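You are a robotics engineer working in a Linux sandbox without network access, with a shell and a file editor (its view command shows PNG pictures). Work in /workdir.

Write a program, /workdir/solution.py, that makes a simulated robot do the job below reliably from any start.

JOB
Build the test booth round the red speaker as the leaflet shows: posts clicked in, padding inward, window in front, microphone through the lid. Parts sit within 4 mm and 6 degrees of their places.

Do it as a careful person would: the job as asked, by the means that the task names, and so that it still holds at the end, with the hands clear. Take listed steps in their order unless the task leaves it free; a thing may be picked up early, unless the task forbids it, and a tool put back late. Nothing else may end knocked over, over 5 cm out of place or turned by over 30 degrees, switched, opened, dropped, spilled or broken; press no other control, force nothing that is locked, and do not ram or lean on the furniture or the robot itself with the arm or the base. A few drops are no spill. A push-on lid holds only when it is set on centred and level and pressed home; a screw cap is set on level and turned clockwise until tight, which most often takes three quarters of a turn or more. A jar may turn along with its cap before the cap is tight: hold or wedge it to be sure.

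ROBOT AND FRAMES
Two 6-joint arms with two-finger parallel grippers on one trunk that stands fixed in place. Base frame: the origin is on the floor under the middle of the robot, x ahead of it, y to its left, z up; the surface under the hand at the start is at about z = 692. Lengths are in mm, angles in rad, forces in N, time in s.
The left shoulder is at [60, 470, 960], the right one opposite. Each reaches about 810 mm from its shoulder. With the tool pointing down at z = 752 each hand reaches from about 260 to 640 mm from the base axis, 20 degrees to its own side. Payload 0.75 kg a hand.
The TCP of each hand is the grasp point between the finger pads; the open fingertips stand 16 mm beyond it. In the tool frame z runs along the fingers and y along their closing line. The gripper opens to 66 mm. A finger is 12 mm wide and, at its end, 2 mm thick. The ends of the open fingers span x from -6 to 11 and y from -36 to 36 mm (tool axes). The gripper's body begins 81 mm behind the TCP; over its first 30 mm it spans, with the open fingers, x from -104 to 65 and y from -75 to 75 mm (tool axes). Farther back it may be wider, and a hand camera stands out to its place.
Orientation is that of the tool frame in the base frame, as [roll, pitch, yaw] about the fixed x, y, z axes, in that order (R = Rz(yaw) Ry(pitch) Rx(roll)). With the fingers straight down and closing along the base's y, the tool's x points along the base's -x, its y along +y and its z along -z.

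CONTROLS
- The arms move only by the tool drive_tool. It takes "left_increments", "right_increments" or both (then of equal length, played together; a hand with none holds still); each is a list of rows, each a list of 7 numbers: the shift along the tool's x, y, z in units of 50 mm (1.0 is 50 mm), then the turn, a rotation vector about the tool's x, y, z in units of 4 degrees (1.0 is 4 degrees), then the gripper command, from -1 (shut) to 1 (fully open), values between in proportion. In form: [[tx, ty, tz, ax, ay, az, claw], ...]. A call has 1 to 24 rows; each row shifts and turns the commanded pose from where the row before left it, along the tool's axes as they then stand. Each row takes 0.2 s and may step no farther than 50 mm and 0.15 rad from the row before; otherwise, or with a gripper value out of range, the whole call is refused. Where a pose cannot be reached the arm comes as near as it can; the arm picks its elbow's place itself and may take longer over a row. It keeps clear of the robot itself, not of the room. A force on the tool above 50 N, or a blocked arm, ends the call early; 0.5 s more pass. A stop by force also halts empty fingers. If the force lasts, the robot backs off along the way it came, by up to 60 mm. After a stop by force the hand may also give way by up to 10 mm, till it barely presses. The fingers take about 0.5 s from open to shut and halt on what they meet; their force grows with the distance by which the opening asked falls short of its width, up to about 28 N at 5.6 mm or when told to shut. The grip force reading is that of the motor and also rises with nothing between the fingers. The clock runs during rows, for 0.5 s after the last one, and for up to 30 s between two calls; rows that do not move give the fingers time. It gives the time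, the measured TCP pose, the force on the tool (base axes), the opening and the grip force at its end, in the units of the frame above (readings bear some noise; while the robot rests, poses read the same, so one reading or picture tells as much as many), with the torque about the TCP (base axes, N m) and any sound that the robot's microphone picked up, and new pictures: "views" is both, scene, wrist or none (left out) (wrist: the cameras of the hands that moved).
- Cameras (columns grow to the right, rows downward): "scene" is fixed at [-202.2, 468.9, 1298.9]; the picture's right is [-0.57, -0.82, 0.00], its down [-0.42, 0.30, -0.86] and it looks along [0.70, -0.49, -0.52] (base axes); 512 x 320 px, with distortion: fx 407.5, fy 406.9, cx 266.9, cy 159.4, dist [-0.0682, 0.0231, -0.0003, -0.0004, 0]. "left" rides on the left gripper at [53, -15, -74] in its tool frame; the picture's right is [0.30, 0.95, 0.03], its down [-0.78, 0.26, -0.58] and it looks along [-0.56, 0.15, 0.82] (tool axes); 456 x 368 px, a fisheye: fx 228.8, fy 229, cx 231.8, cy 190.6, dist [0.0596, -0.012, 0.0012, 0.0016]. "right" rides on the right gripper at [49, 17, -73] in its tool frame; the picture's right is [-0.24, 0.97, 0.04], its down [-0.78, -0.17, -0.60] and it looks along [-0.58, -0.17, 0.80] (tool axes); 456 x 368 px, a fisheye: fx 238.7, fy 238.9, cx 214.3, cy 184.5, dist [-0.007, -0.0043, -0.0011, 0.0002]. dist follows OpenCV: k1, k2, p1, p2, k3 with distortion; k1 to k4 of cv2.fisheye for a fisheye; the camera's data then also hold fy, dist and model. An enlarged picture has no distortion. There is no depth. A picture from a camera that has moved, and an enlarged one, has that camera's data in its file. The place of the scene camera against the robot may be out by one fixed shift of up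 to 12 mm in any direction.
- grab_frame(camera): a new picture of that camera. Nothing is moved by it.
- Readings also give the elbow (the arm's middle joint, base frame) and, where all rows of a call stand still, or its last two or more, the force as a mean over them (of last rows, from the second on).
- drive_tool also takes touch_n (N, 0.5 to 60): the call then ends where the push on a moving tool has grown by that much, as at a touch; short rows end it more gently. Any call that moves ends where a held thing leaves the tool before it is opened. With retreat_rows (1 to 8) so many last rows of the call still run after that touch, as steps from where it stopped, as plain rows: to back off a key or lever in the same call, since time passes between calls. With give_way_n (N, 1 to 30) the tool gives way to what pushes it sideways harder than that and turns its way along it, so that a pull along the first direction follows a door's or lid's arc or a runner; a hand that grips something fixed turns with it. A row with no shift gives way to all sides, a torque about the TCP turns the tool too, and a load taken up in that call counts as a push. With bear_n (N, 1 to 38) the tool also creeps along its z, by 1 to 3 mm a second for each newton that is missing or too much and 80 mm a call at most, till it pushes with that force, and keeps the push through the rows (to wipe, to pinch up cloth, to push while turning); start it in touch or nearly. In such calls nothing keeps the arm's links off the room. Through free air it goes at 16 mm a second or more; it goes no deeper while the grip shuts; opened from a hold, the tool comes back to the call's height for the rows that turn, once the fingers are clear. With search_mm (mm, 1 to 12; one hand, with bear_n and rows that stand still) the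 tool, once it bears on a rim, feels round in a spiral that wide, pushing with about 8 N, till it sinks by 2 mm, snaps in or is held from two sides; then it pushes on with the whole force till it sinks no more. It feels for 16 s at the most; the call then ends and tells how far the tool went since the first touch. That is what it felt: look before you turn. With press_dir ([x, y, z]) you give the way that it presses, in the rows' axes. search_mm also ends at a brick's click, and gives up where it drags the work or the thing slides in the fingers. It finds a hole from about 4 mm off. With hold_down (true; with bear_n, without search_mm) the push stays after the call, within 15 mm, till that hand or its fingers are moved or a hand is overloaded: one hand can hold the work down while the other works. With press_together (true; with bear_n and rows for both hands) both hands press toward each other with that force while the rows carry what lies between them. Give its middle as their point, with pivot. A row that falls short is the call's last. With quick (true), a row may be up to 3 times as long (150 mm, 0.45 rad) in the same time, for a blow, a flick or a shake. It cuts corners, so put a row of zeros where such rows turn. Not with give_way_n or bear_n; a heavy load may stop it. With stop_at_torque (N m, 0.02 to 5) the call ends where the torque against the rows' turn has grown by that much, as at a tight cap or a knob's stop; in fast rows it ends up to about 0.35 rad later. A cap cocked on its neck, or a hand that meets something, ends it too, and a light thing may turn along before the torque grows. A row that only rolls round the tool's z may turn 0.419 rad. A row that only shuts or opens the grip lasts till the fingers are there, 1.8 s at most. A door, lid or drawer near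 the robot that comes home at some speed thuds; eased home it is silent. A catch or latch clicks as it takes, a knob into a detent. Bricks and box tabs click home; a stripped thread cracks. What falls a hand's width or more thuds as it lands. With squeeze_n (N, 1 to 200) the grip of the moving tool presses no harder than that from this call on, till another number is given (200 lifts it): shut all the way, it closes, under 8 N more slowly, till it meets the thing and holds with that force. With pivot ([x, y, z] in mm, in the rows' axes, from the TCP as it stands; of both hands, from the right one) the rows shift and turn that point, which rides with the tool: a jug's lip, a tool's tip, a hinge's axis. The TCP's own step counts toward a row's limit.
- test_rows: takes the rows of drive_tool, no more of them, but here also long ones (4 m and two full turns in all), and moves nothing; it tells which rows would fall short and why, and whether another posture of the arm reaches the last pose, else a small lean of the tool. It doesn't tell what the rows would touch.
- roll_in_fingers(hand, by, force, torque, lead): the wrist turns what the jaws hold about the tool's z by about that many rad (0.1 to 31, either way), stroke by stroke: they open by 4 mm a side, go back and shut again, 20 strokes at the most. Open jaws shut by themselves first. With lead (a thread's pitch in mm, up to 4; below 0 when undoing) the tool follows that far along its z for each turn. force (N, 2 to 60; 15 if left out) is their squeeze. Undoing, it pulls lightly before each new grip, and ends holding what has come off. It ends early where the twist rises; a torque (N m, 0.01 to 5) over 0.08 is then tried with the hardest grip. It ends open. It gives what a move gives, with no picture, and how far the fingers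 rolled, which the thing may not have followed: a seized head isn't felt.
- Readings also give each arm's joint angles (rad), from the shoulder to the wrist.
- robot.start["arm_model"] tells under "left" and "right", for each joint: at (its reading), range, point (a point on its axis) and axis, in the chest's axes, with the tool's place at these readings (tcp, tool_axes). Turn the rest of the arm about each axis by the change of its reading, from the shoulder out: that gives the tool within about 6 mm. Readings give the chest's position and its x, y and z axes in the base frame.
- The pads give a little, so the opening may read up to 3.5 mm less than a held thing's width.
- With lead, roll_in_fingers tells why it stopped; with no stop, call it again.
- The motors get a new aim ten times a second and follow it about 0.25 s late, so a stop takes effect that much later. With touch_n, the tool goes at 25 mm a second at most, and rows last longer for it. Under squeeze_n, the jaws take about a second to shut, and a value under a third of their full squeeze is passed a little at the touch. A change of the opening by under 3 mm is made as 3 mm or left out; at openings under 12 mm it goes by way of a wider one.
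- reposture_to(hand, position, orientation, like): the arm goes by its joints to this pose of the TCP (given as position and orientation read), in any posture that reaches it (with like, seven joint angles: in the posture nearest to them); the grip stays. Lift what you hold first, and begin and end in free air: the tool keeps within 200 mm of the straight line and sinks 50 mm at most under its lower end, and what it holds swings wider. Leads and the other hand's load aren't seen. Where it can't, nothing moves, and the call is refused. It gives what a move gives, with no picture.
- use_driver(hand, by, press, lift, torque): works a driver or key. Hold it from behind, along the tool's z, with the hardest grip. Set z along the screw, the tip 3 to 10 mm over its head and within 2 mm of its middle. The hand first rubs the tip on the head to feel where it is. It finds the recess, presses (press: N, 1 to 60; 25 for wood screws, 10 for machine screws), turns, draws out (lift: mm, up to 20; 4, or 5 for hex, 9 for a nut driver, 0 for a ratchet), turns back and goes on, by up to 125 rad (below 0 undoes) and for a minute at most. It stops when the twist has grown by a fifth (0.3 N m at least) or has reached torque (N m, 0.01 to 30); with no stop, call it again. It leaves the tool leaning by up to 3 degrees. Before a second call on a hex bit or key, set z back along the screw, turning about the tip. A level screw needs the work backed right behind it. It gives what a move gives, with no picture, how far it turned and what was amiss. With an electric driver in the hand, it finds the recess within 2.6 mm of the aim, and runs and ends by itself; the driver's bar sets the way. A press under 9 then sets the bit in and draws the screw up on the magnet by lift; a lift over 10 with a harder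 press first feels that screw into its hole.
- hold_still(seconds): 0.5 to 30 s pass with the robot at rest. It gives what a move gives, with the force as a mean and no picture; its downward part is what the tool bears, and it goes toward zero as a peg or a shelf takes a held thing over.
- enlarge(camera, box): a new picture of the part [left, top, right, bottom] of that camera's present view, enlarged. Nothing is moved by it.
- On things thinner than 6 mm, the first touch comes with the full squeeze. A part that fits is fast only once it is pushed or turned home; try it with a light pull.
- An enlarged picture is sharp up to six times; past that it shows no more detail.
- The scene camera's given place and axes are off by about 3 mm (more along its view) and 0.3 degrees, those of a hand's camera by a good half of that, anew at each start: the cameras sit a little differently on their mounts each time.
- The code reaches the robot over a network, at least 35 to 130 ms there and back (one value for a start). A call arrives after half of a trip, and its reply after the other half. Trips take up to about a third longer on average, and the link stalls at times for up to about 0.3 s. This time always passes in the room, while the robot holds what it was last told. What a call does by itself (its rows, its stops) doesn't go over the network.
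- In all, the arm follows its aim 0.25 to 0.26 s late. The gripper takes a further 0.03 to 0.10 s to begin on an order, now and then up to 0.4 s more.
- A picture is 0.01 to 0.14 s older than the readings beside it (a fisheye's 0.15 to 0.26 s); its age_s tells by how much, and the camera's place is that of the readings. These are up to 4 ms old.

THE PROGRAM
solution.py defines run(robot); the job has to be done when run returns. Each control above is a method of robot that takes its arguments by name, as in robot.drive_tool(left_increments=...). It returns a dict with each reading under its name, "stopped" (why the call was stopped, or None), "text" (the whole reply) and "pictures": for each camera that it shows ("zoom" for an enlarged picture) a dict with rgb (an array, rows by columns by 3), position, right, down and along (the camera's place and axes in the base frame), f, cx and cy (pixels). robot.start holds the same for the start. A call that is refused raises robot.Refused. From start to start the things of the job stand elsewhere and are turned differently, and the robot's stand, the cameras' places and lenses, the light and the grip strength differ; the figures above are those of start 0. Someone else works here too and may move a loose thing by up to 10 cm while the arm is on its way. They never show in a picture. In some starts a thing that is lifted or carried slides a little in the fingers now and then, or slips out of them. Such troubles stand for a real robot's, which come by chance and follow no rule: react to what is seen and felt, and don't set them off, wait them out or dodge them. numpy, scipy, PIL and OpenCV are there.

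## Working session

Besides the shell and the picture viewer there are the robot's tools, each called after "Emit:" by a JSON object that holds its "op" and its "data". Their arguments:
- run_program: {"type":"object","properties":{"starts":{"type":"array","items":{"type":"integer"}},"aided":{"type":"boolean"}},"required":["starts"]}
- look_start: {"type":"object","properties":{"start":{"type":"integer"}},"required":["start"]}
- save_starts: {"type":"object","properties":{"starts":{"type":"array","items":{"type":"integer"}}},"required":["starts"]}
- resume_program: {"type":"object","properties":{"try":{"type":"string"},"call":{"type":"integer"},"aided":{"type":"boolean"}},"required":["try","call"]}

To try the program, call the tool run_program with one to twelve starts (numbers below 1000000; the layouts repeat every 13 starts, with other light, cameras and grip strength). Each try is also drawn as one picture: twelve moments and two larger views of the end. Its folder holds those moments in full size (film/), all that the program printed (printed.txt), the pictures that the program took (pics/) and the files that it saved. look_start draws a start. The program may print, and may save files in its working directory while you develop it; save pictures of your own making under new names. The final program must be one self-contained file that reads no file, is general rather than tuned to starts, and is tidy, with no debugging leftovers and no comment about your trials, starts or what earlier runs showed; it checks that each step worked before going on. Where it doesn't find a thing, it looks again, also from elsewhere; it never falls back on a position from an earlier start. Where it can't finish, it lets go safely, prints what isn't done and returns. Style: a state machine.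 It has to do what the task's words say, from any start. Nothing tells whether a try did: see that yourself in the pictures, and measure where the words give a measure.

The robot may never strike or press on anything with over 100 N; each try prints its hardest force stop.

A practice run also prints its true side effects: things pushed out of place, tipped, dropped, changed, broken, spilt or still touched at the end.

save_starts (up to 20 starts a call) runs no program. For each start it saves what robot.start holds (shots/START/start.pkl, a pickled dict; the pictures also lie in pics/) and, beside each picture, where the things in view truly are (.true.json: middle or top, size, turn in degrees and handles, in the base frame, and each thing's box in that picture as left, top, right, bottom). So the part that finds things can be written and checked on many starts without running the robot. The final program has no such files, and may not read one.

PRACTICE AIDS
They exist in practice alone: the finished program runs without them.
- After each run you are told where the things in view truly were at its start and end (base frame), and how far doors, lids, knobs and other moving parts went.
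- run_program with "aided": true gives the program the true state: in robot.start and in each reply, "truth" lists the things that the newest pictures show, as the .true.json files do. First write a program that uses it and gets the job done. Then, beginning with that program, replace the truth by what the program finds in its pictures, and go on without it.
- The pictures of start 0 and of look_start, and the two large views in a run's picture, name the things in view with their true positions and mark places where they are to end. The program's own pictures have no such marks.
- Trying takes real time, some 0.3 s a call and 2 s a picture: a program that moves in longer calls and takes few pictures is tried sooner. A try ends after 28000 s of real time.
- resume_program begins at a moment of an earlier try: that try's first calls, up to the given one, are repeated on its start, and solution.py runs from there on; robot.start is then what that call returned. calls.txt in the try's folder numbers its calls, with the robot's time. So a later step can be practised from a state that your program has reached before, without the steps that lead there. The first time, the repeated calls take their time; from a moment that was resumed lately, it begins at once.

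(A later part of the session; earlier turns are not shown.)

```bash
cd /workdir && cat src/m_hands.py src/l_seek.py
```

```text
# ---------------------------------------------------------------- handling the parts

class Fingers:
    """Takes parts from where they stand or from the other hand, and lets them go."""

    PULL = 24.0     # the hardest pull on a stand, in N

    def __init__(self, bench):
        self.bench = bench

    def grasp(self, part, hold):
        """Closes the fingers on the part; gives its pose in the hand."""
        arm, bench = hold.arm, self.bench

        def goal(back=0.0):
            return part.world() @ hold.approach @ pose(-Z * back)

        arm.grip(opening_for(part, hold.grasp))
        bench.reach(arm, goal(BACK))
        if not bench.sight(part, [arm], (1, 4)):
            raise Setback(f"the {part.kind.name} is not where it was", part)
        arm.glide(goal(BACK - 8))
        arm.glide(goal(hold.grasp.bite + 16))
        if not bench.sight(part, [arm], (0.3, 2), 0.4):
            raise Setback(f"the {part.kind.name} is not before the fingers", part)
        arm.glide(goal(), 9)
        for _ in range(2):
            if stride_between(arm.hand.world(), goal(), 60) > 1.4:
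                arm.step(goal())
        P('   grasp', (inv(goal()) @ arm.hand.world())[:3, 3])
        if stride_between(arm.hand.world(), goal(), 60) > 5:
            raise Setback(f"the fingers do not get round the {part.kind.name}", part)
        aside = (inv(arm.hand.world()) @ goal())[:3, 3] * (1, 0, 1)
        arm.grip(0)
        if not hold.grasp.fits(arm.width, part.scale):
            raise Setback(f"the fingers missed the {part.kind.name}", part)
        return pose(aside) @ inv(hold.tool)

    def let_go(self, arm, wider=9.0):
        arm.load, arm.clicked = None, False
        arm.grip(arm.width + wider)
        arm.glide(arm.hand.world() @ pose(-Z * BACK))

    def take(self, part, hold):
        arm, stand, rise = hold.arm, part.parent, part.rise()
        askew = stride_between(hold.tool, hold.approach, 10)
        part.put(arm.hand, self.grasp(part, hold), np.add((1, 0.4, 1, 0.5, 1.5, 0.5), askew), about=hold.tool)
        arm.load, arm.grasp, arm.clicked = part, hold.grasp, False
        if arm.other.load is part:
            self.let_go(arm.other, 25)
        else:
            arm.glide(shifted(arm.hand.world(), Z * (rise + 8)), 12, free=False)
            self.bench.loosen(stand, 1)
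        if not arm.holds():
            raise Setback(f"the {part.kind.name} slipped")
        if not self.bench.sight(part, [arm], (0.3, 2, 5)):
            raise Setback(f"the {part.kind.name} does not show in the hand")

    def drag(self, part, hold, motions):
        """Slides a stand over the table by a part that sits in it."""
        arm, stand = hold.arm, part.parent
        self.grasp(part, hold)
        start = arm.hand.world()
        try:
            arm.haul([motion @ start for motion in motions], self.PULL)
            arm.relax()
        finally:
            done = min([np.eye(4), *motions], key=lambda motion: norm((motion @ start - arm.hand.world())[:3, 3]))
            stand.local = stand.local @ inv(stand.world()) @ done @ stand.world()
            self.bench.loosen(stand, 4)
        self.let_go(arm)


class Insertion:
    """Lines a held part up over its place, feels it in, slides it down and presses it home."""

    # Where a part that does not go in is tried next, in mm from the middle of its place.
    NUDGES = [(0, 0)] * 3 + [*circle(0.7, 5), (0, 0), *circle(1.4, 6)]

    def __init__(self, bench, arm, place, turn, force):
        self.bench, self.arm, self.part, self.place, self.turn, self.force = bench, arm, arm.load, place, turn, force
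        self.travel, self.nudge = self.part.kind.travel * self.part.scale[2], (0, 0)
        self.feet = self.part.shape.corners()[::2] * (1, 1, 0) * self.part.scale

    def _goal(self, height):
        return self.place.world() @ pose((*self.nudge, height)) @ self.turn @ inv(self.part.local)

    def _heights(self):
        return apply(inv(self.place.world()) @ self.part.world(), self.feet)[:, 2]

    def _arrive(self):
        """Stops as high as the arm allows, since the part may have sunk in the fingers; the other hand comes to watch."""
        arm, bench = self.arm, self.bench
        tools = [self._goal(self.travel + HOVER + more) for more in (16, 8, 0)]
        bench.reach(arm, next((tool for tool in tools if arm.room(arm.joints_for(tool)) > 0.04), tools[-1]))
        mouth = apply(self.place.world() @ self.turn, self.feet + Z * (self.travel + 3))
        bench.watch(arm.other, mouth, np.concatenate([outline(self.place.stand)[1::2], outline(self.part)]))

    def _look(self):
        if not self.arm.holds():
            raise Setback(f"the {self.part.kind.name} slipped")
        if not self.bench.review(self.part, self.place.stand, self.bench.arms):
            raise Setback(f"the {self.part.kind.name} does not show in the hand")
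        P('   seen', offs(self.part, self.place, self.turn), self._heights())

    def _line_up(self):
        """Comes down in short steps, so that every joint trails its aim the way it is expected to."""
        for _ in range(3):
            for above in (11, 7.5, 4):
                self.arm.glide(self._goal(self.travel + above))
            if norm((self.arm.hand.world() - self._goal(0))[:2, 3]) < 1.2:
                break

    def _enter(self):
        for height in sorted({max(self.travel - below, -1) for below in (3.5, 7)}, reverse=True):
            self.arm.step(self._goal(height), free=False)
            P('   peck', self.nudge, round(height, 1), offs(self.part, self.place, self.turn), round(self.travel, 1), self.arm.force)
        self._look()
        return self._heights().max() < max(self.travel - 2.5, 2.6)

    def _slide(self):
        """Goes down as far as light pushes take it; tells whether the part is well in."""
        while self._heights().mean() > 3 and not self.arm.clicked:
            before = self._heights().mean()
            self.arm.step(self._goal(max(before - 14, -1)), free=False)
            P('   down', offs(self.part, self.place, self.turn), self.arm.force)
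            for force in (3, 7):
                if self._heights().mean() > max(before - 2, 3):
                    self.arm.press(self._goal(self._heights().mean()), (force - 2, force))
                    P('   push', offs(self.part, self.place, self.turn), self.arm.force)
            if self._heights().mean() > before - 2:
                break
        return self._heights().mean() < max(3.5, 0.5 * self.travel)

    def _press(self):
        """Pushes harder and harder until it clicks or has had all it may; tells whether the part is home."""
        arm = self.arm
        for force in np.arange(6, self.force + 1, 8):
            if not arm.clicked:
                arm.press(self._goal(self._heights().mean()), (force - 5, force - 2.5, force))
                P('   press', force, offs(self.part, self.place, self.turn), arm.force, arm.clicked)
        if not self.travel:
            return norm((self.part.world() - self.place.world())[:2, 3]) < 1.7
        arm.relax()
        if self.travel > 30 or arm.clicked:
            return self._heights().max() < 7     # deep in its guides, a part hardly shows and settles by its weight
        self._look()
        return self._heights().max() < (2.5 if self.force else 4)

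    def run(self):
        """A part with a shallow place is left on it after a few tries, as it lies safely there."""
        arm, part, place, shallow = self.arm, self.part, self.place, self.travel < 8
        self._arrive()
        for self.nudge in self.NUDGES[:4 if shallow else None]:
            self._look()
            self._line_up()
            if (self._enter() and self._slide() and self._press()) or arm.clicked:
                part.fast = part.kind is POST and (arm.clicked or self.force > 0)
                return place.receive(part)
            arm.glide(self._goal(self.travel + HOVER), 25, free=False)
        if not shallow:
            raise Setback(f"the {part.kind.name} does not go in")
        self.nudge = 0, 0
        self._line_up()
        self._enter()
        part.put(place.stand, place.local @ inv(place.world()) @ part.world(), SEAT_PLAY, place.seat)


# ---------------------------------------------------------------- finding things

PANE_PLAY = 1.5, 1, 0.5, 2, 0.2, 1     # of a pane in its slot of the rack, in mm and degrees


class Sweep:
    """Tries a thing, with what sits in it, all over an area of one picture."""

    CELL = 20     # places along the side of a cell, within which the thing shows the same edges

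    def __init__(self, bench, group, picture):
        self.bench, self.group, self.thing, self.picture = bench, group, group[0], picture
        shape = self.thing.shape
        self.radius = np.linalg.norm(np.array(shape.edges)[:, :3], axis=1).max()
        self.pitch = np.clip(np.median(np.ptp(np.array(shape.edges)[:, :3], axis=0)) / 15, 2.5, 11)
        self.others = Boxes([thing for thing in bench.things if thing not in (bench.fog, bench.table)])

    def _attitudes(self, rests):
        kind, yaw = self.thing.kind, yaw_of(self.thing.world())
        for rest in rests:
            period = 2 * math.pi / (1 if rest == 90 else len(kind.turns))
            if self.thing.origin and kind in (*STANDS, WALL):
                period = math.pi / 2     # their edges alone do not show which way round they are
            count = 1 if kind.round and rest != 90 else math.ceil(period * self.radius / self.pitch / 1.6)
            for share in np.arange(count) / count - 0.5:
                yield about_z(yaw + share * period) @ about_y(rest * DEG)

    def _best_in(self, spots, lifts, axes):
        """The score and spot of the best match in one cell; `lifts` are the heights that it would stand at."""
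        picture, middle = self.picture, len(spots) // 2 + self.CELL // 2
        self.bench.stand_at(self.thing, spots[middle], axes)
        size = self.pitch * picture.f[0] / norm(self.thing.at() - picture.camera.at())
        marks = Marks(picture, self.group, [], 4)
        if marks.in_view < 0.3 or len(marks.rows) < 8:
            return 0.0, spots[0]
        marks.keep(marks.rows[(np.arange(55) * GOLDEN % 1 * len(marks.rows)).astype(int)])
        points, normals = marks.in_camera().astype(np.float32), marks.in_picture()[1]
        shifts = spots + Z * lifts[:, None]
        shifts = ((shifts - shifts[middle]) @ picture.camera.world()[:3, :3]).astype(np.float32)
        blur, kept = min(BLURS, key=lambda b: abs(b - 0.7 * size)), np.arange(len(spots))
        for some, share in ((slice(21), 8), (slice(None), len(spots))):
            places = picture.project(points[some, None] + shifts[kept])
            scores = likeness(picture, blur, places, normals[some], marks.tints[some] / 2)
            kept = kept[np.argsort(-scores)[:len(spots) // share]]
        return scores.max() / len(points) * marks.in_view ** 0.5, spots[kept[0]]

    def _free(self):
        thing = self.thing
        return self.others.gap(moved_balls(thing.world(), thing.kind.balls * (*thing.scale, 0.4))).min() > 0

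    def candidates(self, low, high, rests, count=6):
        """The likeliest spots and attitudes between two corners."""
        side, found = self.CELL * self.pitch, []
        steps = np.arange(self.CELL) * self.pitch
        cell = np.array(list(itertools.product(np.arange(low[2], high[2] + 1, 30), steps, steps)))[:, ::-1]
        attitudes = list(self._attitudes(rests))
        for x, y in itertools.product(np.arange(low[0], high[0], side), np.arange(low[1], high[1], side)):
            spots = cell + (x, y, 0)
            lifts = self.bench.heights_under(spots)
            found += [(*self._best_in(spots, lifts, axes), axes) for axes in attitudes]
        chosen = []
        for score, spot, axes in sorted(found, key=lambda option: -option[0])[:40 * count]:
            self.bench.stand_at(self.thing, spot, axes)
            if score and len(chosen) < count and self._free() and all(
                    stride_between(pose(spot, axes), pose(*other), self.radius) > 4 * self.pitch for other in chosen):
                chosen.append((spot, axes))
        return chosen


class Scout:
    """Looks for the things of the kit, and learns on the way how the arms and cameras truly stand."""

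    def __init__(self, bench):
        self.bench, self.belief = bench, bench.belief
        self.eyes = []
        self.blank = self.belief.saved(), list(bench.things), bench.fog.shape

    def forget(self):
        self.belief.restore(self.blank[0])
        self.bench.things, self.bench.fog.shape = list(self.blank[1]), self.blank[2]

    def seek(self, group, camera, picture, area, rests=None, need=0.6):
        """Looks for a thing, with what sits in it, all over an area and closely at the likeliest places."""
        bench, thing = self.bench, group[0]
        bench.things = [other for other in bench.things if other not in group]
        sweep, saved, was = Sweep(bench, group, picture), self.belief.saved(), (thing.parent, thing.seat)
        slack = 0.0 if thing.kind in STANDS else 1.0
        spread = sweep.pitch, sweep.pitch, slack, slack, slack, sweep.pitch / sweep.radius / DEG
        options, close = [], None
        for spot, axes in sweep.candidates(*area, rests or thing.kind.rests[:1]):
            self.belief.restore(saved)
            bench.stand_at(thing, spot, axes)
            thing.doubt(spread, True, pose(axes=axes.T))
            points = edge_points(*group)
            if close is None or close.inside(close.project(apply(inv(camera.node.world()), points))).mean() < 0.9:
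                close = camera.close_up(points, 14)
            fit = Fit([close], group, bench.screens()).search(300).refine()
            options.append((fit, thing.parent, thing.seat))
            if min(fit.match(), fit.match(thing)) > 0.85:
                break
        self.belief.restore(saved)
        if options:
            bench.fit, thing.parent, thing.seat = max(options, key=lambda option: option[0].merit())
            if min(bench.fit.match(), bench.fit.match(thing)) > need:
                bench.fit.accept()
                bench.things += group
                return True
        thing.parent, thing.seat = was
        return False

    def look(self, points, distances, facing=Z, arm=None):
        """Takes a free hand's camera to a new viewpoint on these points, as near to `facing` as may be; gives it."""
        middle, bench = points.mean(0), self.bench
        arm = arm or min(bench.arms, key=lambda arm: norm(arm.chain.shoulder - middle - 200 * facing) + 300 * bool(arm.load))

        def liking(_, eye):
            return unit(eye - middle) @ facing + min([120] + [norm(eye - other) for other in self.eyes[-3:]]) / 300

        bench.park(arm.other)
        bench.vantage(arm, points, distances, liking)
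        self.eyes.append(arm.camera.node.at())
        return arm.camera

    def _floor(self, area):
        xs, ys, _ = np.linspace(*area, 9)[1::2].T
        return np.array(list(itertools.product(xs, ys, [self.bench.table.at()[2] + 40])))

    def track_down(self, groups, area, rests=None, looks=7):
        """Looks from one viewpoint after another until each thing has shown twice in one place; gives those that have not."""
        bench, seen = self.bench, {group[0]: int(group[0] in self.bench.things) for group in groups}
        expected = [thing for thing in seen if seen[thing]]
        for _ in range(looks):
            groups = [group for group in groups if seen[group[0]] < 2]
            if not groups:
                break
            known = all(seen[group[0]] for group in groups)
            points = edge_points(*(group[0] for group in groups)) if known else self._floor(area)
            wide = np.ptp(points, axis=0).max()
            camera = self.look(points, np.clip(wide, 240, 340) * np.array((1, 1.4)), unit(Z - 0.4 * X))
            picture = None
            for group in groups:
                if (seen[group[0]] or group[0] in expected) and bench.locate(
                        group, [camera.close_up(edge_points(*group), 14)], (1, 4), 0.6):
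                    seen[group[0]] += 1
                    bench.things += [thing for thing in group if thing not in bench.things]
                else:
                    picture = picture or (camera.whole() if norm(area[1] - area[0]) > 500 else camera.close_up(self._floor(area), 40))
                    seen[group[0]] = int(self.seek(group, camera, picture, area, rests))
        missing = [group for group in groups if seen[group[0]] < 2]
        bench.things = [thing for thing in bench.things if not any(thing in group for group in missing)]
        return [group[0] for group in missing]

    def require(self, groups, area):
        for thing in self.track_down(groups, area):
            raise Setback(f"the {thing.kind.name} is nowhere to be seen")

    def find_again(self, thing):
        """Looks for a thing where it is expected, then farther and farther round; first for what it stood on."""
        bench = self.bench
        if isinstance(thing.parent, Part):
            self.find_again(thing.parent)
        group, middle = [thing] + [other for other in bench.things if other.parent is thing], thing.at()
        for half in (140, 300):
            if not self.track_down([group], area_round(middle, half), thing.kind.rests, 5):
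                return
        raise Setback(f"the {thing.kind.name} is nowhere to be seen")

    def find_in_hand(self, arm):
        """Sees with both cameras how a part sits in the fingers."""
        for _ in range(3):
            self.bench.watch(arm.other, outline(arm.load))
            if self.bench.sight(arm.load, self.bench.arms, (1, 4, 10)):
                return
        raise Setback(f"the {arm.load.kind.name} does not show in the hand")

    def calibrate(self, arm, base, views=8):
        """Views of the base from very different postures show the joints' hidden offsets."""
        bench, seen = self.bench, []

        def novelty(joints, _):
            changes = [norm((joints - other) * (2, 1.5, 1.5, 1, 1, 0.7)) for other in seen]
            return min(changes, default=-norm(joints - arm.hand.joints))

        good = 0
        while good < views:
            if len(seen) - good > 2 + good:
                raise Setback(f"the {arm.side} hand's camera does not make out the base")
            bench.vantage(arm, outline(base)[1::2], (260, 420), novelty)
            seen.append(arm.hand.joints)
            good += bench.locate([base], [arm.camera.close_up(outline(base), 50 if good < 2 else 12)], need=0.6)
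        bench.park(arm)

    def shade(self, picture, thing, points):
        """Log colour at these points on a thing, or None if they are not in view."""
        to_camera = inv(picture.camera.world())
        points = apply(to_camera, thing.at(points))
        pixels = picture.project(points)
        screens = [other for other in self.bench.screens() if other is not thing]
        shown = picture.inside(pixels) & ~hidden(points, to_camera, screens)
        if shown.mean() < 0.4:
            return None
        return np.log(np.quantile(sample(picture.rgb, pixels[None, shown])[0], 0.6, axis=0) + 12)

    def contrast(self, picture, thing, inner, outer, tint):
        """By how much the inner points are more of this tint than the outer ones; 0 if either is not in view."""
        shades = [self.shade(picture, thing, points) for points in (inner, outer)]
        return 0.0 if any(shade is None for shade in shades) else (shades[0] - shades[1]) @ tint

    def find_base(self):
        """Finds the dark plate with its orange pocket, and sets both arms' errors by it."""
        bench = self.bench
        base = Part(self.belief, BASE, bench.table)
        ends = np.concatenate([circle(3, 8) + (sign * 36, 0) for sign in (-1, 1)]) @ np.eye(2, 3)
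        for x, y in ((440, -130), (440, 130), (420, -330), (500, -50), (420, 330)):
            self.forget()
            area = area_round((x, y), 215, 120)
            camera = self.look(self._floor(area), (400, 500))
            if not self.seek([base], camera, camera.whole(), area, need=0.75):
                continue
            along = self.contrast(bench.fit.pictures[0], base, ends - Z * POCKET_DEEP, ends[:, (1, 0, 2)], ORANGE)
            P('  pocket', along)
            if abs(along) > 0.3:
                bench.table.local = shifted(bench.table.local, Z * base.local[2, 3])
                base.local = shifted(base.local, -Z * base.local[2, 3])
                base.count_from(0 if along > 0 else math.pi / 2)
                bench.befog(160, base.at()[0] + 160)
                for arm in (camera.arm, camera.arm.other):
                    self.calibrate(arm, base)
                P('  calibrated', self.belief.size.local[:2])
                self.belief.size.doubt((0.2, 2.5, 0, 0, 0, 0))
                return base
        raise Setback("the base is nowhere to be seen")

    def turn_right_way(self, things, inner, outer, tint, side):
        """Of two equal ways round, gives each thing the one that has a patch of this tint on that side of its y."""
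        votes = {thing: 0 for thing in things}
        for attempt in range(9):
            unsure = [thing for thing in things if abs(votes[thing]) < 2]
            if not unsure:
                break
            normal = unsure[0].world()[:3, 1]
            normal = normal * (np.sign(-normal[0]) if abs(normal[0]) > 0.4 else (-1) ** attempt)
            points = [thing.at(outer * (1, np.sign(normal @ thing.world()[:3, 1]), 1)) + normal for thing in unsure]
            camera = self.look(np.concatenate(points), (240, 380), unit(normal + 1.2 * Z))
            picture = camera.close_up(outline(*things), 15)
            self.bench.locate([things[0]] + self.bench.company(things[0]), [picture])
            for thing in things:
                facing = unit(apply(inv(thing.world()), camera.node.at()) - inner.mean(0) * (1, 0, 1))[1]
                mirror = 1, np.sign(facing), 1
                step = self.contrast(picture, thing, inner * mirror, outer * mirror, tint)
                P('  contrast', thing.kind.name, facing, step)
                if step and abs(facing) > 0.2 + inner[0, 1] / 300:
                    votes[thing] += np.sign(facing * side * (step - 0.25))
        for thing, vote in votes.items():
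            if not vote:
                raise Setback(f"it does not show which way round the {thing.kind.name} is")
            thing.count_from(0 if vote > 0 else math.pi)

    def find_window(self, panes):
        """The pane whose upper edge is clearly the least green."""
        top = np.linspace((-50, 0, WALL_HIGH), (50, 0, WALL_HIGH), 40)
        for _ in range(4):
            picture = self.look(outline(*panes)[1::2], (220, 320)).close_up(outline(*panes), 15)
            self.bench.locate([panes[0].parent] + self.bench.company(panes[0].parent), [picture], need=0)
            for pane in panes:
                pane.doubt(PANE_PLAY)
                self.bench.locate([pane], [picture])
            shades = [self.shade(picture, pane, top) for pane in panes]
            if all(shade is not None for shade in shades):
                greens = np.array(shades) @ GREEN
                P('  greens', greens)
                if np.diff(np.sort(greens))[0] > 0.25:
                    return panes[greens.argmin()]
        raise Setback("it does not show which pane is the window")

    def find_rack(self, area):
        rack = Part(self.belief, RACK, self.bench.table)
        across = upright((0, 0, 0), math.pi / 2)
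        posts = [Part(self.belief, POST, rack, None, (1, 1, 0.3, 0.5, 0.5, 2.5), (x, POST_LINE, 0)) for x in RACK_ROW]
        panes = [Part(self.belief, WALL, rack, across, PANE_PLAY, (x, PANE_LINE, RACK_FLOOR - RACK_HIGH)) for x in RACK_ROW]
        self.require([[rack] + posts + panes], area)
        window = self.find_window(panes)
        window.kind, window.shape = WINDOW, WINDOW.shape
        window.put(rack, across, PANE_PLAY, window.seat)
        padding, border = (strip(-40, 40, WALL_THICK / 2, z) for z in (PAD_TOP - 10, WALL_HIGH - 7))
        self.turn_right_way([pane for pane in panes if pane is not window], padding, border, -np.array(GREEN), 1)

    def find_board(self, area):
        board = Part(self.belief, BOARD, self.bench.table)
        self.require([[board]], area)
        area = area_round(board.at(), 160)
        self.require([[Part(self.belief, kind, board)] for kind in (LID, SPEAKER, MICROPHONE, BLOCK)], area)
        self.track_down([[Part(self.belief, HOLDER, board)]], area, looks=3)

    def survey(self):
        """Finds the whole kit; gives the base."""
        base = self.find_base()
        self.require([[Part(self.belief, LEAFLET, self.bench.table)]], area_round(base.at() + (210, -90, 0), 180))
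        self.find_rack(area_round(base.at() + Y * 270, 215))
        self.find_board(area_round(base.at() - Y * 270, 215))
        self.bench.things.remove(self.bench.fog)
        ends = np.concatenate([strip(sign * (LABEL_HALF + 14), sign * (BASE_HALF - 5), BASE_HALF, -BASE_HIGH / 2) for sign in (-1, 1)])
        self.turn_right_way([base], strip(-LABEL_HALF, LABEL_HALF, BASE_HALF, -BASE_HIGH / 2), ends, LIGHT, -1)
        return base


def area_round(middle, half, high=0):
    middle = np.array([*middle[:2], 0], float)
    return middle - (half, half, high), middle + (half, half, high)


def strip(first, last, y, z):
    return np.array([(x, y, z + up) for x in np.linspace(first, last, 25) for up in (-3, 0, 3)])


def edge_points(*things):
    return np.concatenate([thing.at(np.array(thing.shape.edges)[:, :3]) for thing in things])
```

```bash
cd /workdir && cat src/k_sight.py src/h_parts.py src/d_belief.py
```

```text
# ---------------------------------------------------------------- the robot at its bench

PARK = np.array([0.3, -0.5, 2.0, 0.0, 1.6, 0.0])


def bulk_shape(half, foot, top, middle=(0, 0)):
    shape = Shape()
    shape.bulk(half, foot, top, middle)
    shape.cuboid((*np.subtract(middle, half), foot), (*np.add(middle, half), top - 2))
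    return shape


def trunk_shape(left, right):
    """The robot's deck and the turrets under its shoulders."""
    shape = bulk_shape((320, left[1] + 140), left[2] - 182, left[2] - 124, (left[0] - 197, 0))
    for shoulder in (left, right):
        shape.bulk(85, shoulder[2] - 130, shoulder[2] - 40, shoulder[:2])
        shape.bulk(70, shoulder[2] - 40, shoulder[2] + 110, shoulder[:2])
    return shape


class Bench:
    """The arms, the cameras and the things round them; moves through free space and looks."""

    def __init__(self, robot):
        self.belief = Belief()
        self.arms = left, right = [Arm(robot, side, self.belief) for side in ("left", "right")]
        left.other, right.other = right, left
        level = min(arm.reading[2, 3] for arm in self.arms) - 255
        self.table = Node(self.belief, bulk_shape(2000, -500, 0), local=pose(Z * level), spread=(0, 0, 25, 0, 0, 0))
        self.fog = Node(self.belief, parent=self.table, factors=FIXED)
        trunk = Node(self.belief, trunk_shape(left.chain.shoulder, right.chain.shoulder), factors=FIXED)
        self.things = [self.table, trunk, self.fog]
        self.befog(190, max(arm.reading[0, 3] for arm in self.arms) + 200)

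    def befog(self, height, back):
        """Keeps the hands out of where things may stand that have not been found: below a height, and far ahead."""
        self.fog.shape = Shape()
        self.fog.shape.bulk(2000, 0, height)
        self.fog.shape.bulk((500, 2000), 0, 300, (back + 500, 0))

    def stands(self):
        return [thing for thing in self.things if isinstance(thing, Part) and thing.kind in STANDS]

    def stand_at(self, thing, spot, axes):
        """Takes a thing to rest on whatever lies under this spot; the spot's third number lifts it."""
        stand = next((stand for stand in self.stands() if covers(stand, spot)), self.table)
        frame = pose((*spot[:2], stand.at()[2] + spot[2]), axes)
        low = (thing.shape.corners() * thing.scale @ axes[2]).min() / thing.scale[2]
        thing.parent, thing.local, thing.seat = stand, inv(stand.world()) @ frame, -Z * low

    def heights_under(self, spots):
        return np.max([covers(stand, spots) * stand.at()[2] for stand in [self.table] + self.stands()], axis=0)

    def space(self, arm):
        return Space(arm, self.things)

    def screens(self):
        return [thing for thing in self.things if thing is not self.table] + [arm.hand for arm in self.arms]

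    def company(self, thing):
        """The other things that move with this one: the stand that it is or sits in, and what else sits there."""
        stand = thing if thing.parent is self.table else thing.parent
        return [other for other in self.things if other is not thing and stand in (other, other.parent)]

    def travel(self, arm, joints):
        if joints is None:
            raise Setback(f"the {arm.side} arm does not reach")
        if np.abs(joints - arm.hand.joints).max() > 0.02:
            path = self.space(arm).route(arm.hand.joints, joints)
            if path is None:
                raise Setback(f"the {arm.side} arm has no free way")
            arm.follow(path)

    def reach(self, arm, tool):
        self.travel(arm, self.space(arm).posture(tool))

    def park(self, *arms):
        for arm in arms:
            joints = PARK * (1 if arm.side == "left" else -1, 1, 1, 1, 1, 1)
            if np.abs(joints - arm.hand.joints).max() > 0.1:
                self.travel(arm, joints)

    def back_off(self, arm, way, most):
        """Moves a hand that is near anything straight this way, as far as the arm lets it."""
        space, start = self.space(arm), arm.hand.world()
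        for distance in np.arange(15, most + 1, 15):
            tool = shifted(start, way * distance)
            joints = space.posture(tool)
            if joints is None:
                break
            here, there = space.gaps([arm.hand.joints, joints])
            if here > 2 * Space.MARGIN or there < min(here - 3, 10):
                break
            arm.step(tool, free=False)

    def lower(self, arm):
        """Goes down until the hand or what it holds comes to rest on something."""
        gap = self.space(arm).gaps([arm.hand.joints])[0]
        for _ in range(30):
            if gap > 1:
                arm.step(shifted(arm.hand.world(), -Z * min(gap + 2, 30)), free=False)
                gap = self.space(arm).gaps([arm.hand.joints])[0]

    def vantage(self, arm, points, distances, liking):
        """Takes the hand's camera to the free viewpoint that shows most of these points and is liked best."""
        def worth(view):
            to_camera, lens = inv(view[1]), arm.camera.lens
            seen = apply(to_camera, points)
            missed = (~lens.inside(lens.project(seen), 14) | hidden(seen, to_camera, self.things + [arm.other.hand])
                      | hidden(seen, inv(arm.camera.node.world()), [arm.hand] + [arm.load] * bool(arm.load)))
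            return liking(view[0], view[1][:3, 3]) - 3 * missed.mean()

        space = self.space(arm)
        for stretch in (1, 1.5, 2.2):
            views = space.viewpoints(points.mean(0), np.multiply(distances, stretch))
            if len(views) > 5:
                return self.travel(arm, max(views, key=worth)[0])
        raise Setback(f"the {arm.side} arm finds no viewpoint")

    def watch(self, arm, points, more=np.zeros((0, 3))):
        """Brings a hand's camera to where it sees these points across the other camera's view, and more if it can."""
        middle = points.mean(0)
        theirs = unit(arm.other.camera.node.at() - middle)

        def liking(_, eye):
            sight = unit(eye - middle)
            return norm(np.cross(sight, theirs)) - 2 * abs(sight[2] - 0.55) - norm(eye - middle) / 500

        self.vantage(arm, np.concatenate([points, more]), (220, 400), liking)

    def loosen(self, thing, amount, sunk=0.0):
        """Allows for a thing having slid by about so many mm, in the fingers or on what it stands on."""
        if isinstance(thing.parent, Hand):
            thing.local = shifted(thing.local, -sunk * unit(thing.parent.world()[2, :3] * (1, 0, 1)))
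            thing.doubt(np.array([1, 0.15, 1, 0.15, 1.2, 0.15]) * amount, about=inv(thing.local))
        elif thing is not self.table:
            frame = thing.world()
            thing.doubt(np.array([1, 1, 0.1, 0.02, 0.02, 0.6]) * amount, about=inv(frame) @ pose(frame[:3, 3]))

    def locate(self, things, pictures, doubts=(0,), need=0.55):
        """Fits things to pictures, allowing for more and more slide of the first; tells whether it was found."""
        thing, held = things[0], isinstance(things[0].parent, Hand)
        self.belief.size.doubt((0.02, 0.1, 0, 0, 0, 0))
        saved, options = self.belief.saved(), []
        guesses = [(amount, 0) for amount in doubts] + [(1.5, sunk) for sunk in range(4, 26, 3) if held]
        for (amount, sunk), searching in itertools.product(guesses, (False, True)):
            if held or not any(fit.match(thing) > 0.8 for _, fit in options):
                self.loosen(thing, amount, sunk)
                fit = Fit(pictures, things, self.screens())
                (fit.search(300 if sunk else 600) if searching else fit).refine()
                options.append((fit.merit() - 0.012 * amount - 0.02 * bool(sunk) - 0.001 * sunk, fit))
                self.belief.restore(saved)
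        self.fit = max(options, key=lambda option: option[0])[1]
        if self.fit.match(thing) > need:
            self.fit.accept()
        return self.fit.match(thing) > need

    def sight(self, part, arms, doubts, need=0.5):
        """Fits a part, and what stands with it, to new pictures from these hands."""
        pictures = [arm.camera.close_up(outline(part), 14) for arm in arms]
        return self.locate([part] + self.company(part), pictures, doubts, need)

    def review(self, part, stand, arms):
        """Finds a stand anew, then a part that is held over it or sits in it; tells whether the part shows."""
        if stand is self.table:
            return self.sight(part, arms, (0.3, 2, 5))
        pictures = [arm.camera.close_up(outline(stand, part)) for arm in arms]
        pictures += [arm.camera.close_up(outline(part), 20) for arm in arms if norm(arm.hand.at() - part.at(part.shape.ball()[0])) > 110]
        if not self.locate([stand] + [thing for thing in self.company(stand) if thing is not part], pictures, (0.4, 3)):
            raise Setback(f"the {stand.kind.name} is not where it was", stand)
        return self.locate([part], pictures, (0.3, 2, 5), 0.5)


def covers(stand, spots):
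    flat = (spots - stand.at()) * (1, 1, 0) @ stand.world()[:3, :2]
    return np.all(np.abs(flat) < (stand.shape.high * stand.scale)[:2], axis=-1)


def outline(*things):
    return np.concatenate([thing.at(thing.shape.corners()) for thing in things])


# ---------------------------------------------------------------- parts, their grasps and their places

FINGERTIP = 18.0     # how far the fingers reach past the TCP
SEAT_PLAY = (1, 1, 1.5, 1, 1, 1.5)


class Grasp:
    """A pinch on `point` (kit units), with the fingertips `bite` mm past it."""

    def __init__(self, point, heading, lean, width, bite, cost=0.0):
        self.point, self.width, self.bite = np.array(point, float), width, bite
        self.axes, self.cost = tool_axes(heading * DEG, lean * DEG), cost

    def tool(self, scale, slant=(0, 0, 0)):
        axes = rot(np.multiply(slant, DEG)) @ self.axes
        return pose(self.point * scale + axes[:, 2] * (self.bite - FINGERTIP), axes)

    def fits(self, opening, scale):
        """Whether the fingers, shut to this opening, have the part between them."""
        return opening > 1.2 and -4.5 < opening - self.width * scale[0] < 3


class Kind:
    """`turns`: how many ways round it looks the same. `rise`: lift that frees it at the start.
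    `travel`: how far it slides into its place. `press`: the hardest push to get it home (N).
    `rests`: by how many degrees it may be tipped when it is left alone.
    `slants`: degrees about its axes by which a cramped hand may be askew; it turns as the fingers shut."""

    def __init__(self, name, shape, turns, grasps=(), rise=0, travel=0, press=0, rests=(0,), slants=()):
        self.name, self.shape, self.grasps, self.rests, self.slants = name, shape, grasps, rests, slants
        self.rise, self.travel, self.press = rise, travel, press
        self.turns = [upright((0, 0, 0), 2 * math.pi * k / turns) for k in range(turns)]
        self.round = turns > 4
        balls = []
        for middle, half in shape.boxes:
            radius = min(half)
            spans = [np.linspace(radius - h, h - radius, math.ceil(h / max(radius, 9) - 0.1)) for h in half]
            balls += [(*middle + offset, 1.15 * radius) for offset in itertools.product(*spans)]
        self.balls = np.array(balls)


def pane_grasps(headings, strip):
    """Pinches on the strips along the upper and lower edges; the fingertips keep within `strip` of the edge."""
    grasps = []
    for heading, x, facing, lean in itertools.product(headings, (-42, -28, -14, 0, 14, 28, 42), (0, 180),
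                                                      range(-80, 81, 10)):
        deep = strip - 7 * abs(math.sin(lean * DEG))
        if abs(lean) <= 50 or x * np.sign(lean) * (1 if heading == facing else -1) < -20:
            grasps.append(Grasp((x, 0, deep if facing else WALL_HIGH - deep), heading, facing + lean, WALL_THICK, 0,
                                (x / 60) ** 2))
    return grasps


LEANS = range(-50, 61, 10)
BLOCK = Kind("sample block", block_shape(), 2, [
    Grasp((x, 0, 6.3 + 7 * abs(math.sin(lean * DEG))), 0, lean, 2 * BLOCK_HALF[1], 0, (x / 30) ** 2 + abs(lean) / 60)
    for x in (-24, -12, 0, 12, 24) for lean in LEANS], 25, POCKET_DEEP, 6,
    slants=[(a * tilt, 0, b * skew) for tilt, skew in ((2, 16), (6, 20), (8, 25)) for a, b in CORNERS])
SPEAKER = Kind("speaker", speaker_shape(), 24, [
    Grasp((0, 0, z), 0, lean, 2 * SPEAKER_RADIUS, 14, (z - 32) / 20) for z in (32, 42) for lean in LEANS], 25)
POST = Kind("post", post_shape(), 4, [
    Grasp((0, 0, z), 0, lean, 2 * POST_HALF, 10 + 5 * abs(math.cos(lean * DEG)), abs(z - 72) / 100)
    for z in (12, 32, 72, 92) for lean in range(-170, 181, 10)], 30, PEG_LONG, 38, (0, 90))
WALL = Kind("padded wall", pane_shape(True), 1, pane_grasps((0, 180), 16), 38, POST_HIGH, 16)
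WINDOW = Kind("window", pane_shape(False), 2, pane_grasps((0,), 28), 38, POST_HIGH, 16)
LID = Kind("lid", lid_shape(), 4, [
    Grasp((0, 0, 25), heading, lean, 2 * COLLAR_RADIUS, 9) for heading in range(0, 90, 15) for lean in LEANS], 25, 6, 16)
MICROPHONE = Kind("microphone", microphone_shape(), 24, [
    Grasp((0, 0, z), 0, lean, 2 * MIC_RADIUS, 15, abs(z - 70) / 100)
    for z in (56, 70, 84) for lean in range(-120, 121, 10)], 40, STEM_LONG, 14, (0, 90))
BASE = Kind("base", base_shape(), 2)
RACK = Kind("rack", slab_shape(RACK_HIGH), 1)
BOARD = Kind("board", slab_shape(BOARD_HIGH), 2)
HOLDER = Kind("holder", holder_shape(), 24)
LEAFLET = Kind("leaflet", leaflet_shape(), 4, rests=(29,))
STANDS = BASE, RACK, BOARD


class Part(Node):
    """A thing of the kit. `origin` is the Place where it was first found; `fast` tells that it is clicked in."""

    def __init__(self, belief, kind, parent, local=None, spread=(0,) * 6, seat=(0, 0, 0)):
        super().__init__(belief, kind.shape, parent, local, spread, seat, PAPER if kind is LEAFLET else KIT)
        self.kind, self.origin, self.fast = kind, None, False

    def rise(self):
        """The lift that frees it from where it is."""
        in_booth = isinstance(self.parent, Part) and self.parent.kind is BASE
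        return max(self.kind.rise, in_booth * self.kind.travel * self.scale[2] + 5)


class Place:
    """Where a part of this kind belongs on a stand."""

    def __init__(self, kind, stand, seat, local=np.eye(4)):
        self.kind, self.stand, self.seat, self.local = kind, stand, np.array(seat, float), local

    def world(self):
        return self.stand.world() @ shifted(self.local, self.seat * self.stand.scale)

    def error(self, part):
        """By how many mm and degrees the part is off."""
        off = inv(self.world()) @ part.world()
        angle = tilt_of(off) if self.kind.round else min(norm(rotvec((off @ turn)[:3, :3])) for turn in self.kind.turns)
        return norm(off[:3, 3]), angle / DEG

    def is_under(self, part):
        return part.kind is self.kind and self.error(part)[0] < 15

    def holds(self, part):
        if part.parent is not self.stand or not self.is_under(part):
            return False
        shift, angle = self.error(part)
        return part.fast if part.kind is POST else shift < 3.3 and angle < 4.5

    def receive(self, part):
        """Expects a part that has been brought home to settle on its seat."""
        off = inv(self.world()) @ part.world()
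        settled = upright(off[:3, 3] * (1, 1, 0), yaw_of(off))
        if part.fast:
            settled = min(self.kind.turns, key=lambda turn: stride_between(turn, settled, 100))
        part.put(self.stand, self.local @ settled, np.multiply(SEAT_PLAY, 0.3 if part.fast else 1), self.seat)


def booth_places(base):
    """In the leaflet's order. The front is the base's -y side."""
    sides = [upright((0, 0, 0), k * math.pi / 2) for k in (1, 2, 3, 0)]
    return [Place(BLOCK, base, (0, 0, -POCKET_DEEP)),
            Place(SPEAKER, base, (0, 0, BLOCK_HIGH - POCKET_DEEP)),
            *(Place(POST, base, (*corner * SOCKET_AT, POST_SEAT)) for corner in CORNERS),
            *(Place(kind, base, apply(side, -Y * SOCKET_AT), side) for kind, side in zip([WALL] * 3 + [WINDOW], sides)),
            Place(LID, base, (0, 0, LID_SEAT)),
            Place(MICROPHONE, base, (0, 0, MIC_SEAT))]


# ---------------------------------------------------------------- what is known of the scene

# Which of the size factors stretch a thing's x, y and z.
KIT, PAPER, FIXED = [0, 0, 1], [2, 2, 3], [5, 5, 5]


class Belief:
    """All uncertain quantities, six numbers to each member, with one covariance (mm, degrees, percent)."""

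    def __init__(self):
        self.members, self.covariance = [], np.zeros((0, 0))
        self.size = Offsets(self, (5, 7, 4, 5, 0, 0))
        self.size.local = np.array([-4.0, 0, -5, -3, 0, 0])

    @property
    def scale(self):
        return 1 + self.size.local[KIT] / 100

    def add(self, member):
        self.members.append(member)
        self.covariance = block_diag(self.covariance, np.zeros((6, 6)))
        return slice(len(self.covariance) - 6, len(self.covariance))

    def saved(self):
        return [member.local for member in self.members], self.covariance.copy()

    def restore(self, saved):
        for member, local in zip(self.members, saved[0]):
            member.local = local
        self.covariance = np.pad(saved[1], (0, len(self.covariance) - len(saved[1])))


class Offsets:
    """Six uncertain numbers."""

    def __init__(self, belief, spread):
        self.belief, self.local = belief, np.zeros(6)
        self.rows = belief.add(self)
        self.doubt(spread)

    def nudged(self, start, change):
        return start + change

    def doubt(self, spread, afresh=False, about=None):
        """Adds a spread, taken along the axes of the frame `about` (as seen from this member) if one is given."""
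        covariance = self.belief.covariance
        if afresh:
            covariance[self.rows] = covariance[:, self.rows] = 0
        ways = np.diag(np.asarray(spread, float))
        if about is not None:
            ways = ways @ twists_of(about) / (1, 1, 1, DEG, DEG, DEG)
        covariance[self.rows, self.rows] += ways.T @ ways

    def spread(self):
        return np.sqrt(np.abs(np.diag(self.belief.covariance)[self.rows]))


class Node(Offsets):
    """An uncertain frame that may carry a shape. `local` is its place on its parent, counted from `seat`."""

    def __init__(self, belief, shape=None, parent=None, local=None, spread=(0,) * 6, seat=(0, 0, 0), factors=KIT):
        super().__init__(belief, spread)
        self.shape, self.factors = shape, factors
        self.parent, self.seat = parent, np.asarray(seat, float)
        self.local = np.eye(4) if local is None else local

    @property
    def scale(self):
        return 1 + self.belief.size.local[self.factors] / 100

    def put(self, parent, local, spread, seat=(0, 0, 0), about=None):
        self.parent, self.local, self.seat = parent, local, np.asarray(seat, float)
        self.doubt(spread, True, about)

    @contextlib.contextmanager
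    def imagined_at(self, frame):
        kept = self.local
        self.local = kept @ inv(self.world()) @ frame
        try:
            yield
        finally:
            self.local = kept

    def count_from(self, yaw):
        """Turns the frame about its z; what is known of its place stays."""
        covariance, turn = self.belief.covariance, np.kron(np.eye(2), rot(Z * yaw))
        self.local = self.local @ upright((0, 0, 0), yaw)
        covariance[self.rows] = turn.T @ covariance[self.rows]
        covariance[:, self.rows] = covariance[:, self.rows] @ turn

    def nudged(self, start, change):
        return start @ pose(change[:3], rot(change[3:] * DEG))

    def world(self):
        own = shifted(self.local, self.seat * self.scale)
        return own if self.parent is None else self.parent.world() @ own

    def at(self, point=(0, 0, 0)):
        """Where a point given in kit units lies in the base frame."""
        return apply(self.world(), np.asarray(point, float) * self.scale)

    def motions(self):
        """The members that this frame's place depends on, each with its six twists in the base frame."""
        return [(self, twists_of(self.world()))] + ([] if self.parent is None else self.parent.motions())


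def twists_of(frame):
    """Rows of speed at the origin and spin: for 1 mm along, then 1 degree about, each axis of the frame."""
    axes = frame[:3, :3].T
    return np.block([[axes, np.zeros((3, 3))], [np.cross(frame[:3, 3], axes) * DEG, axes * DEG]])
```

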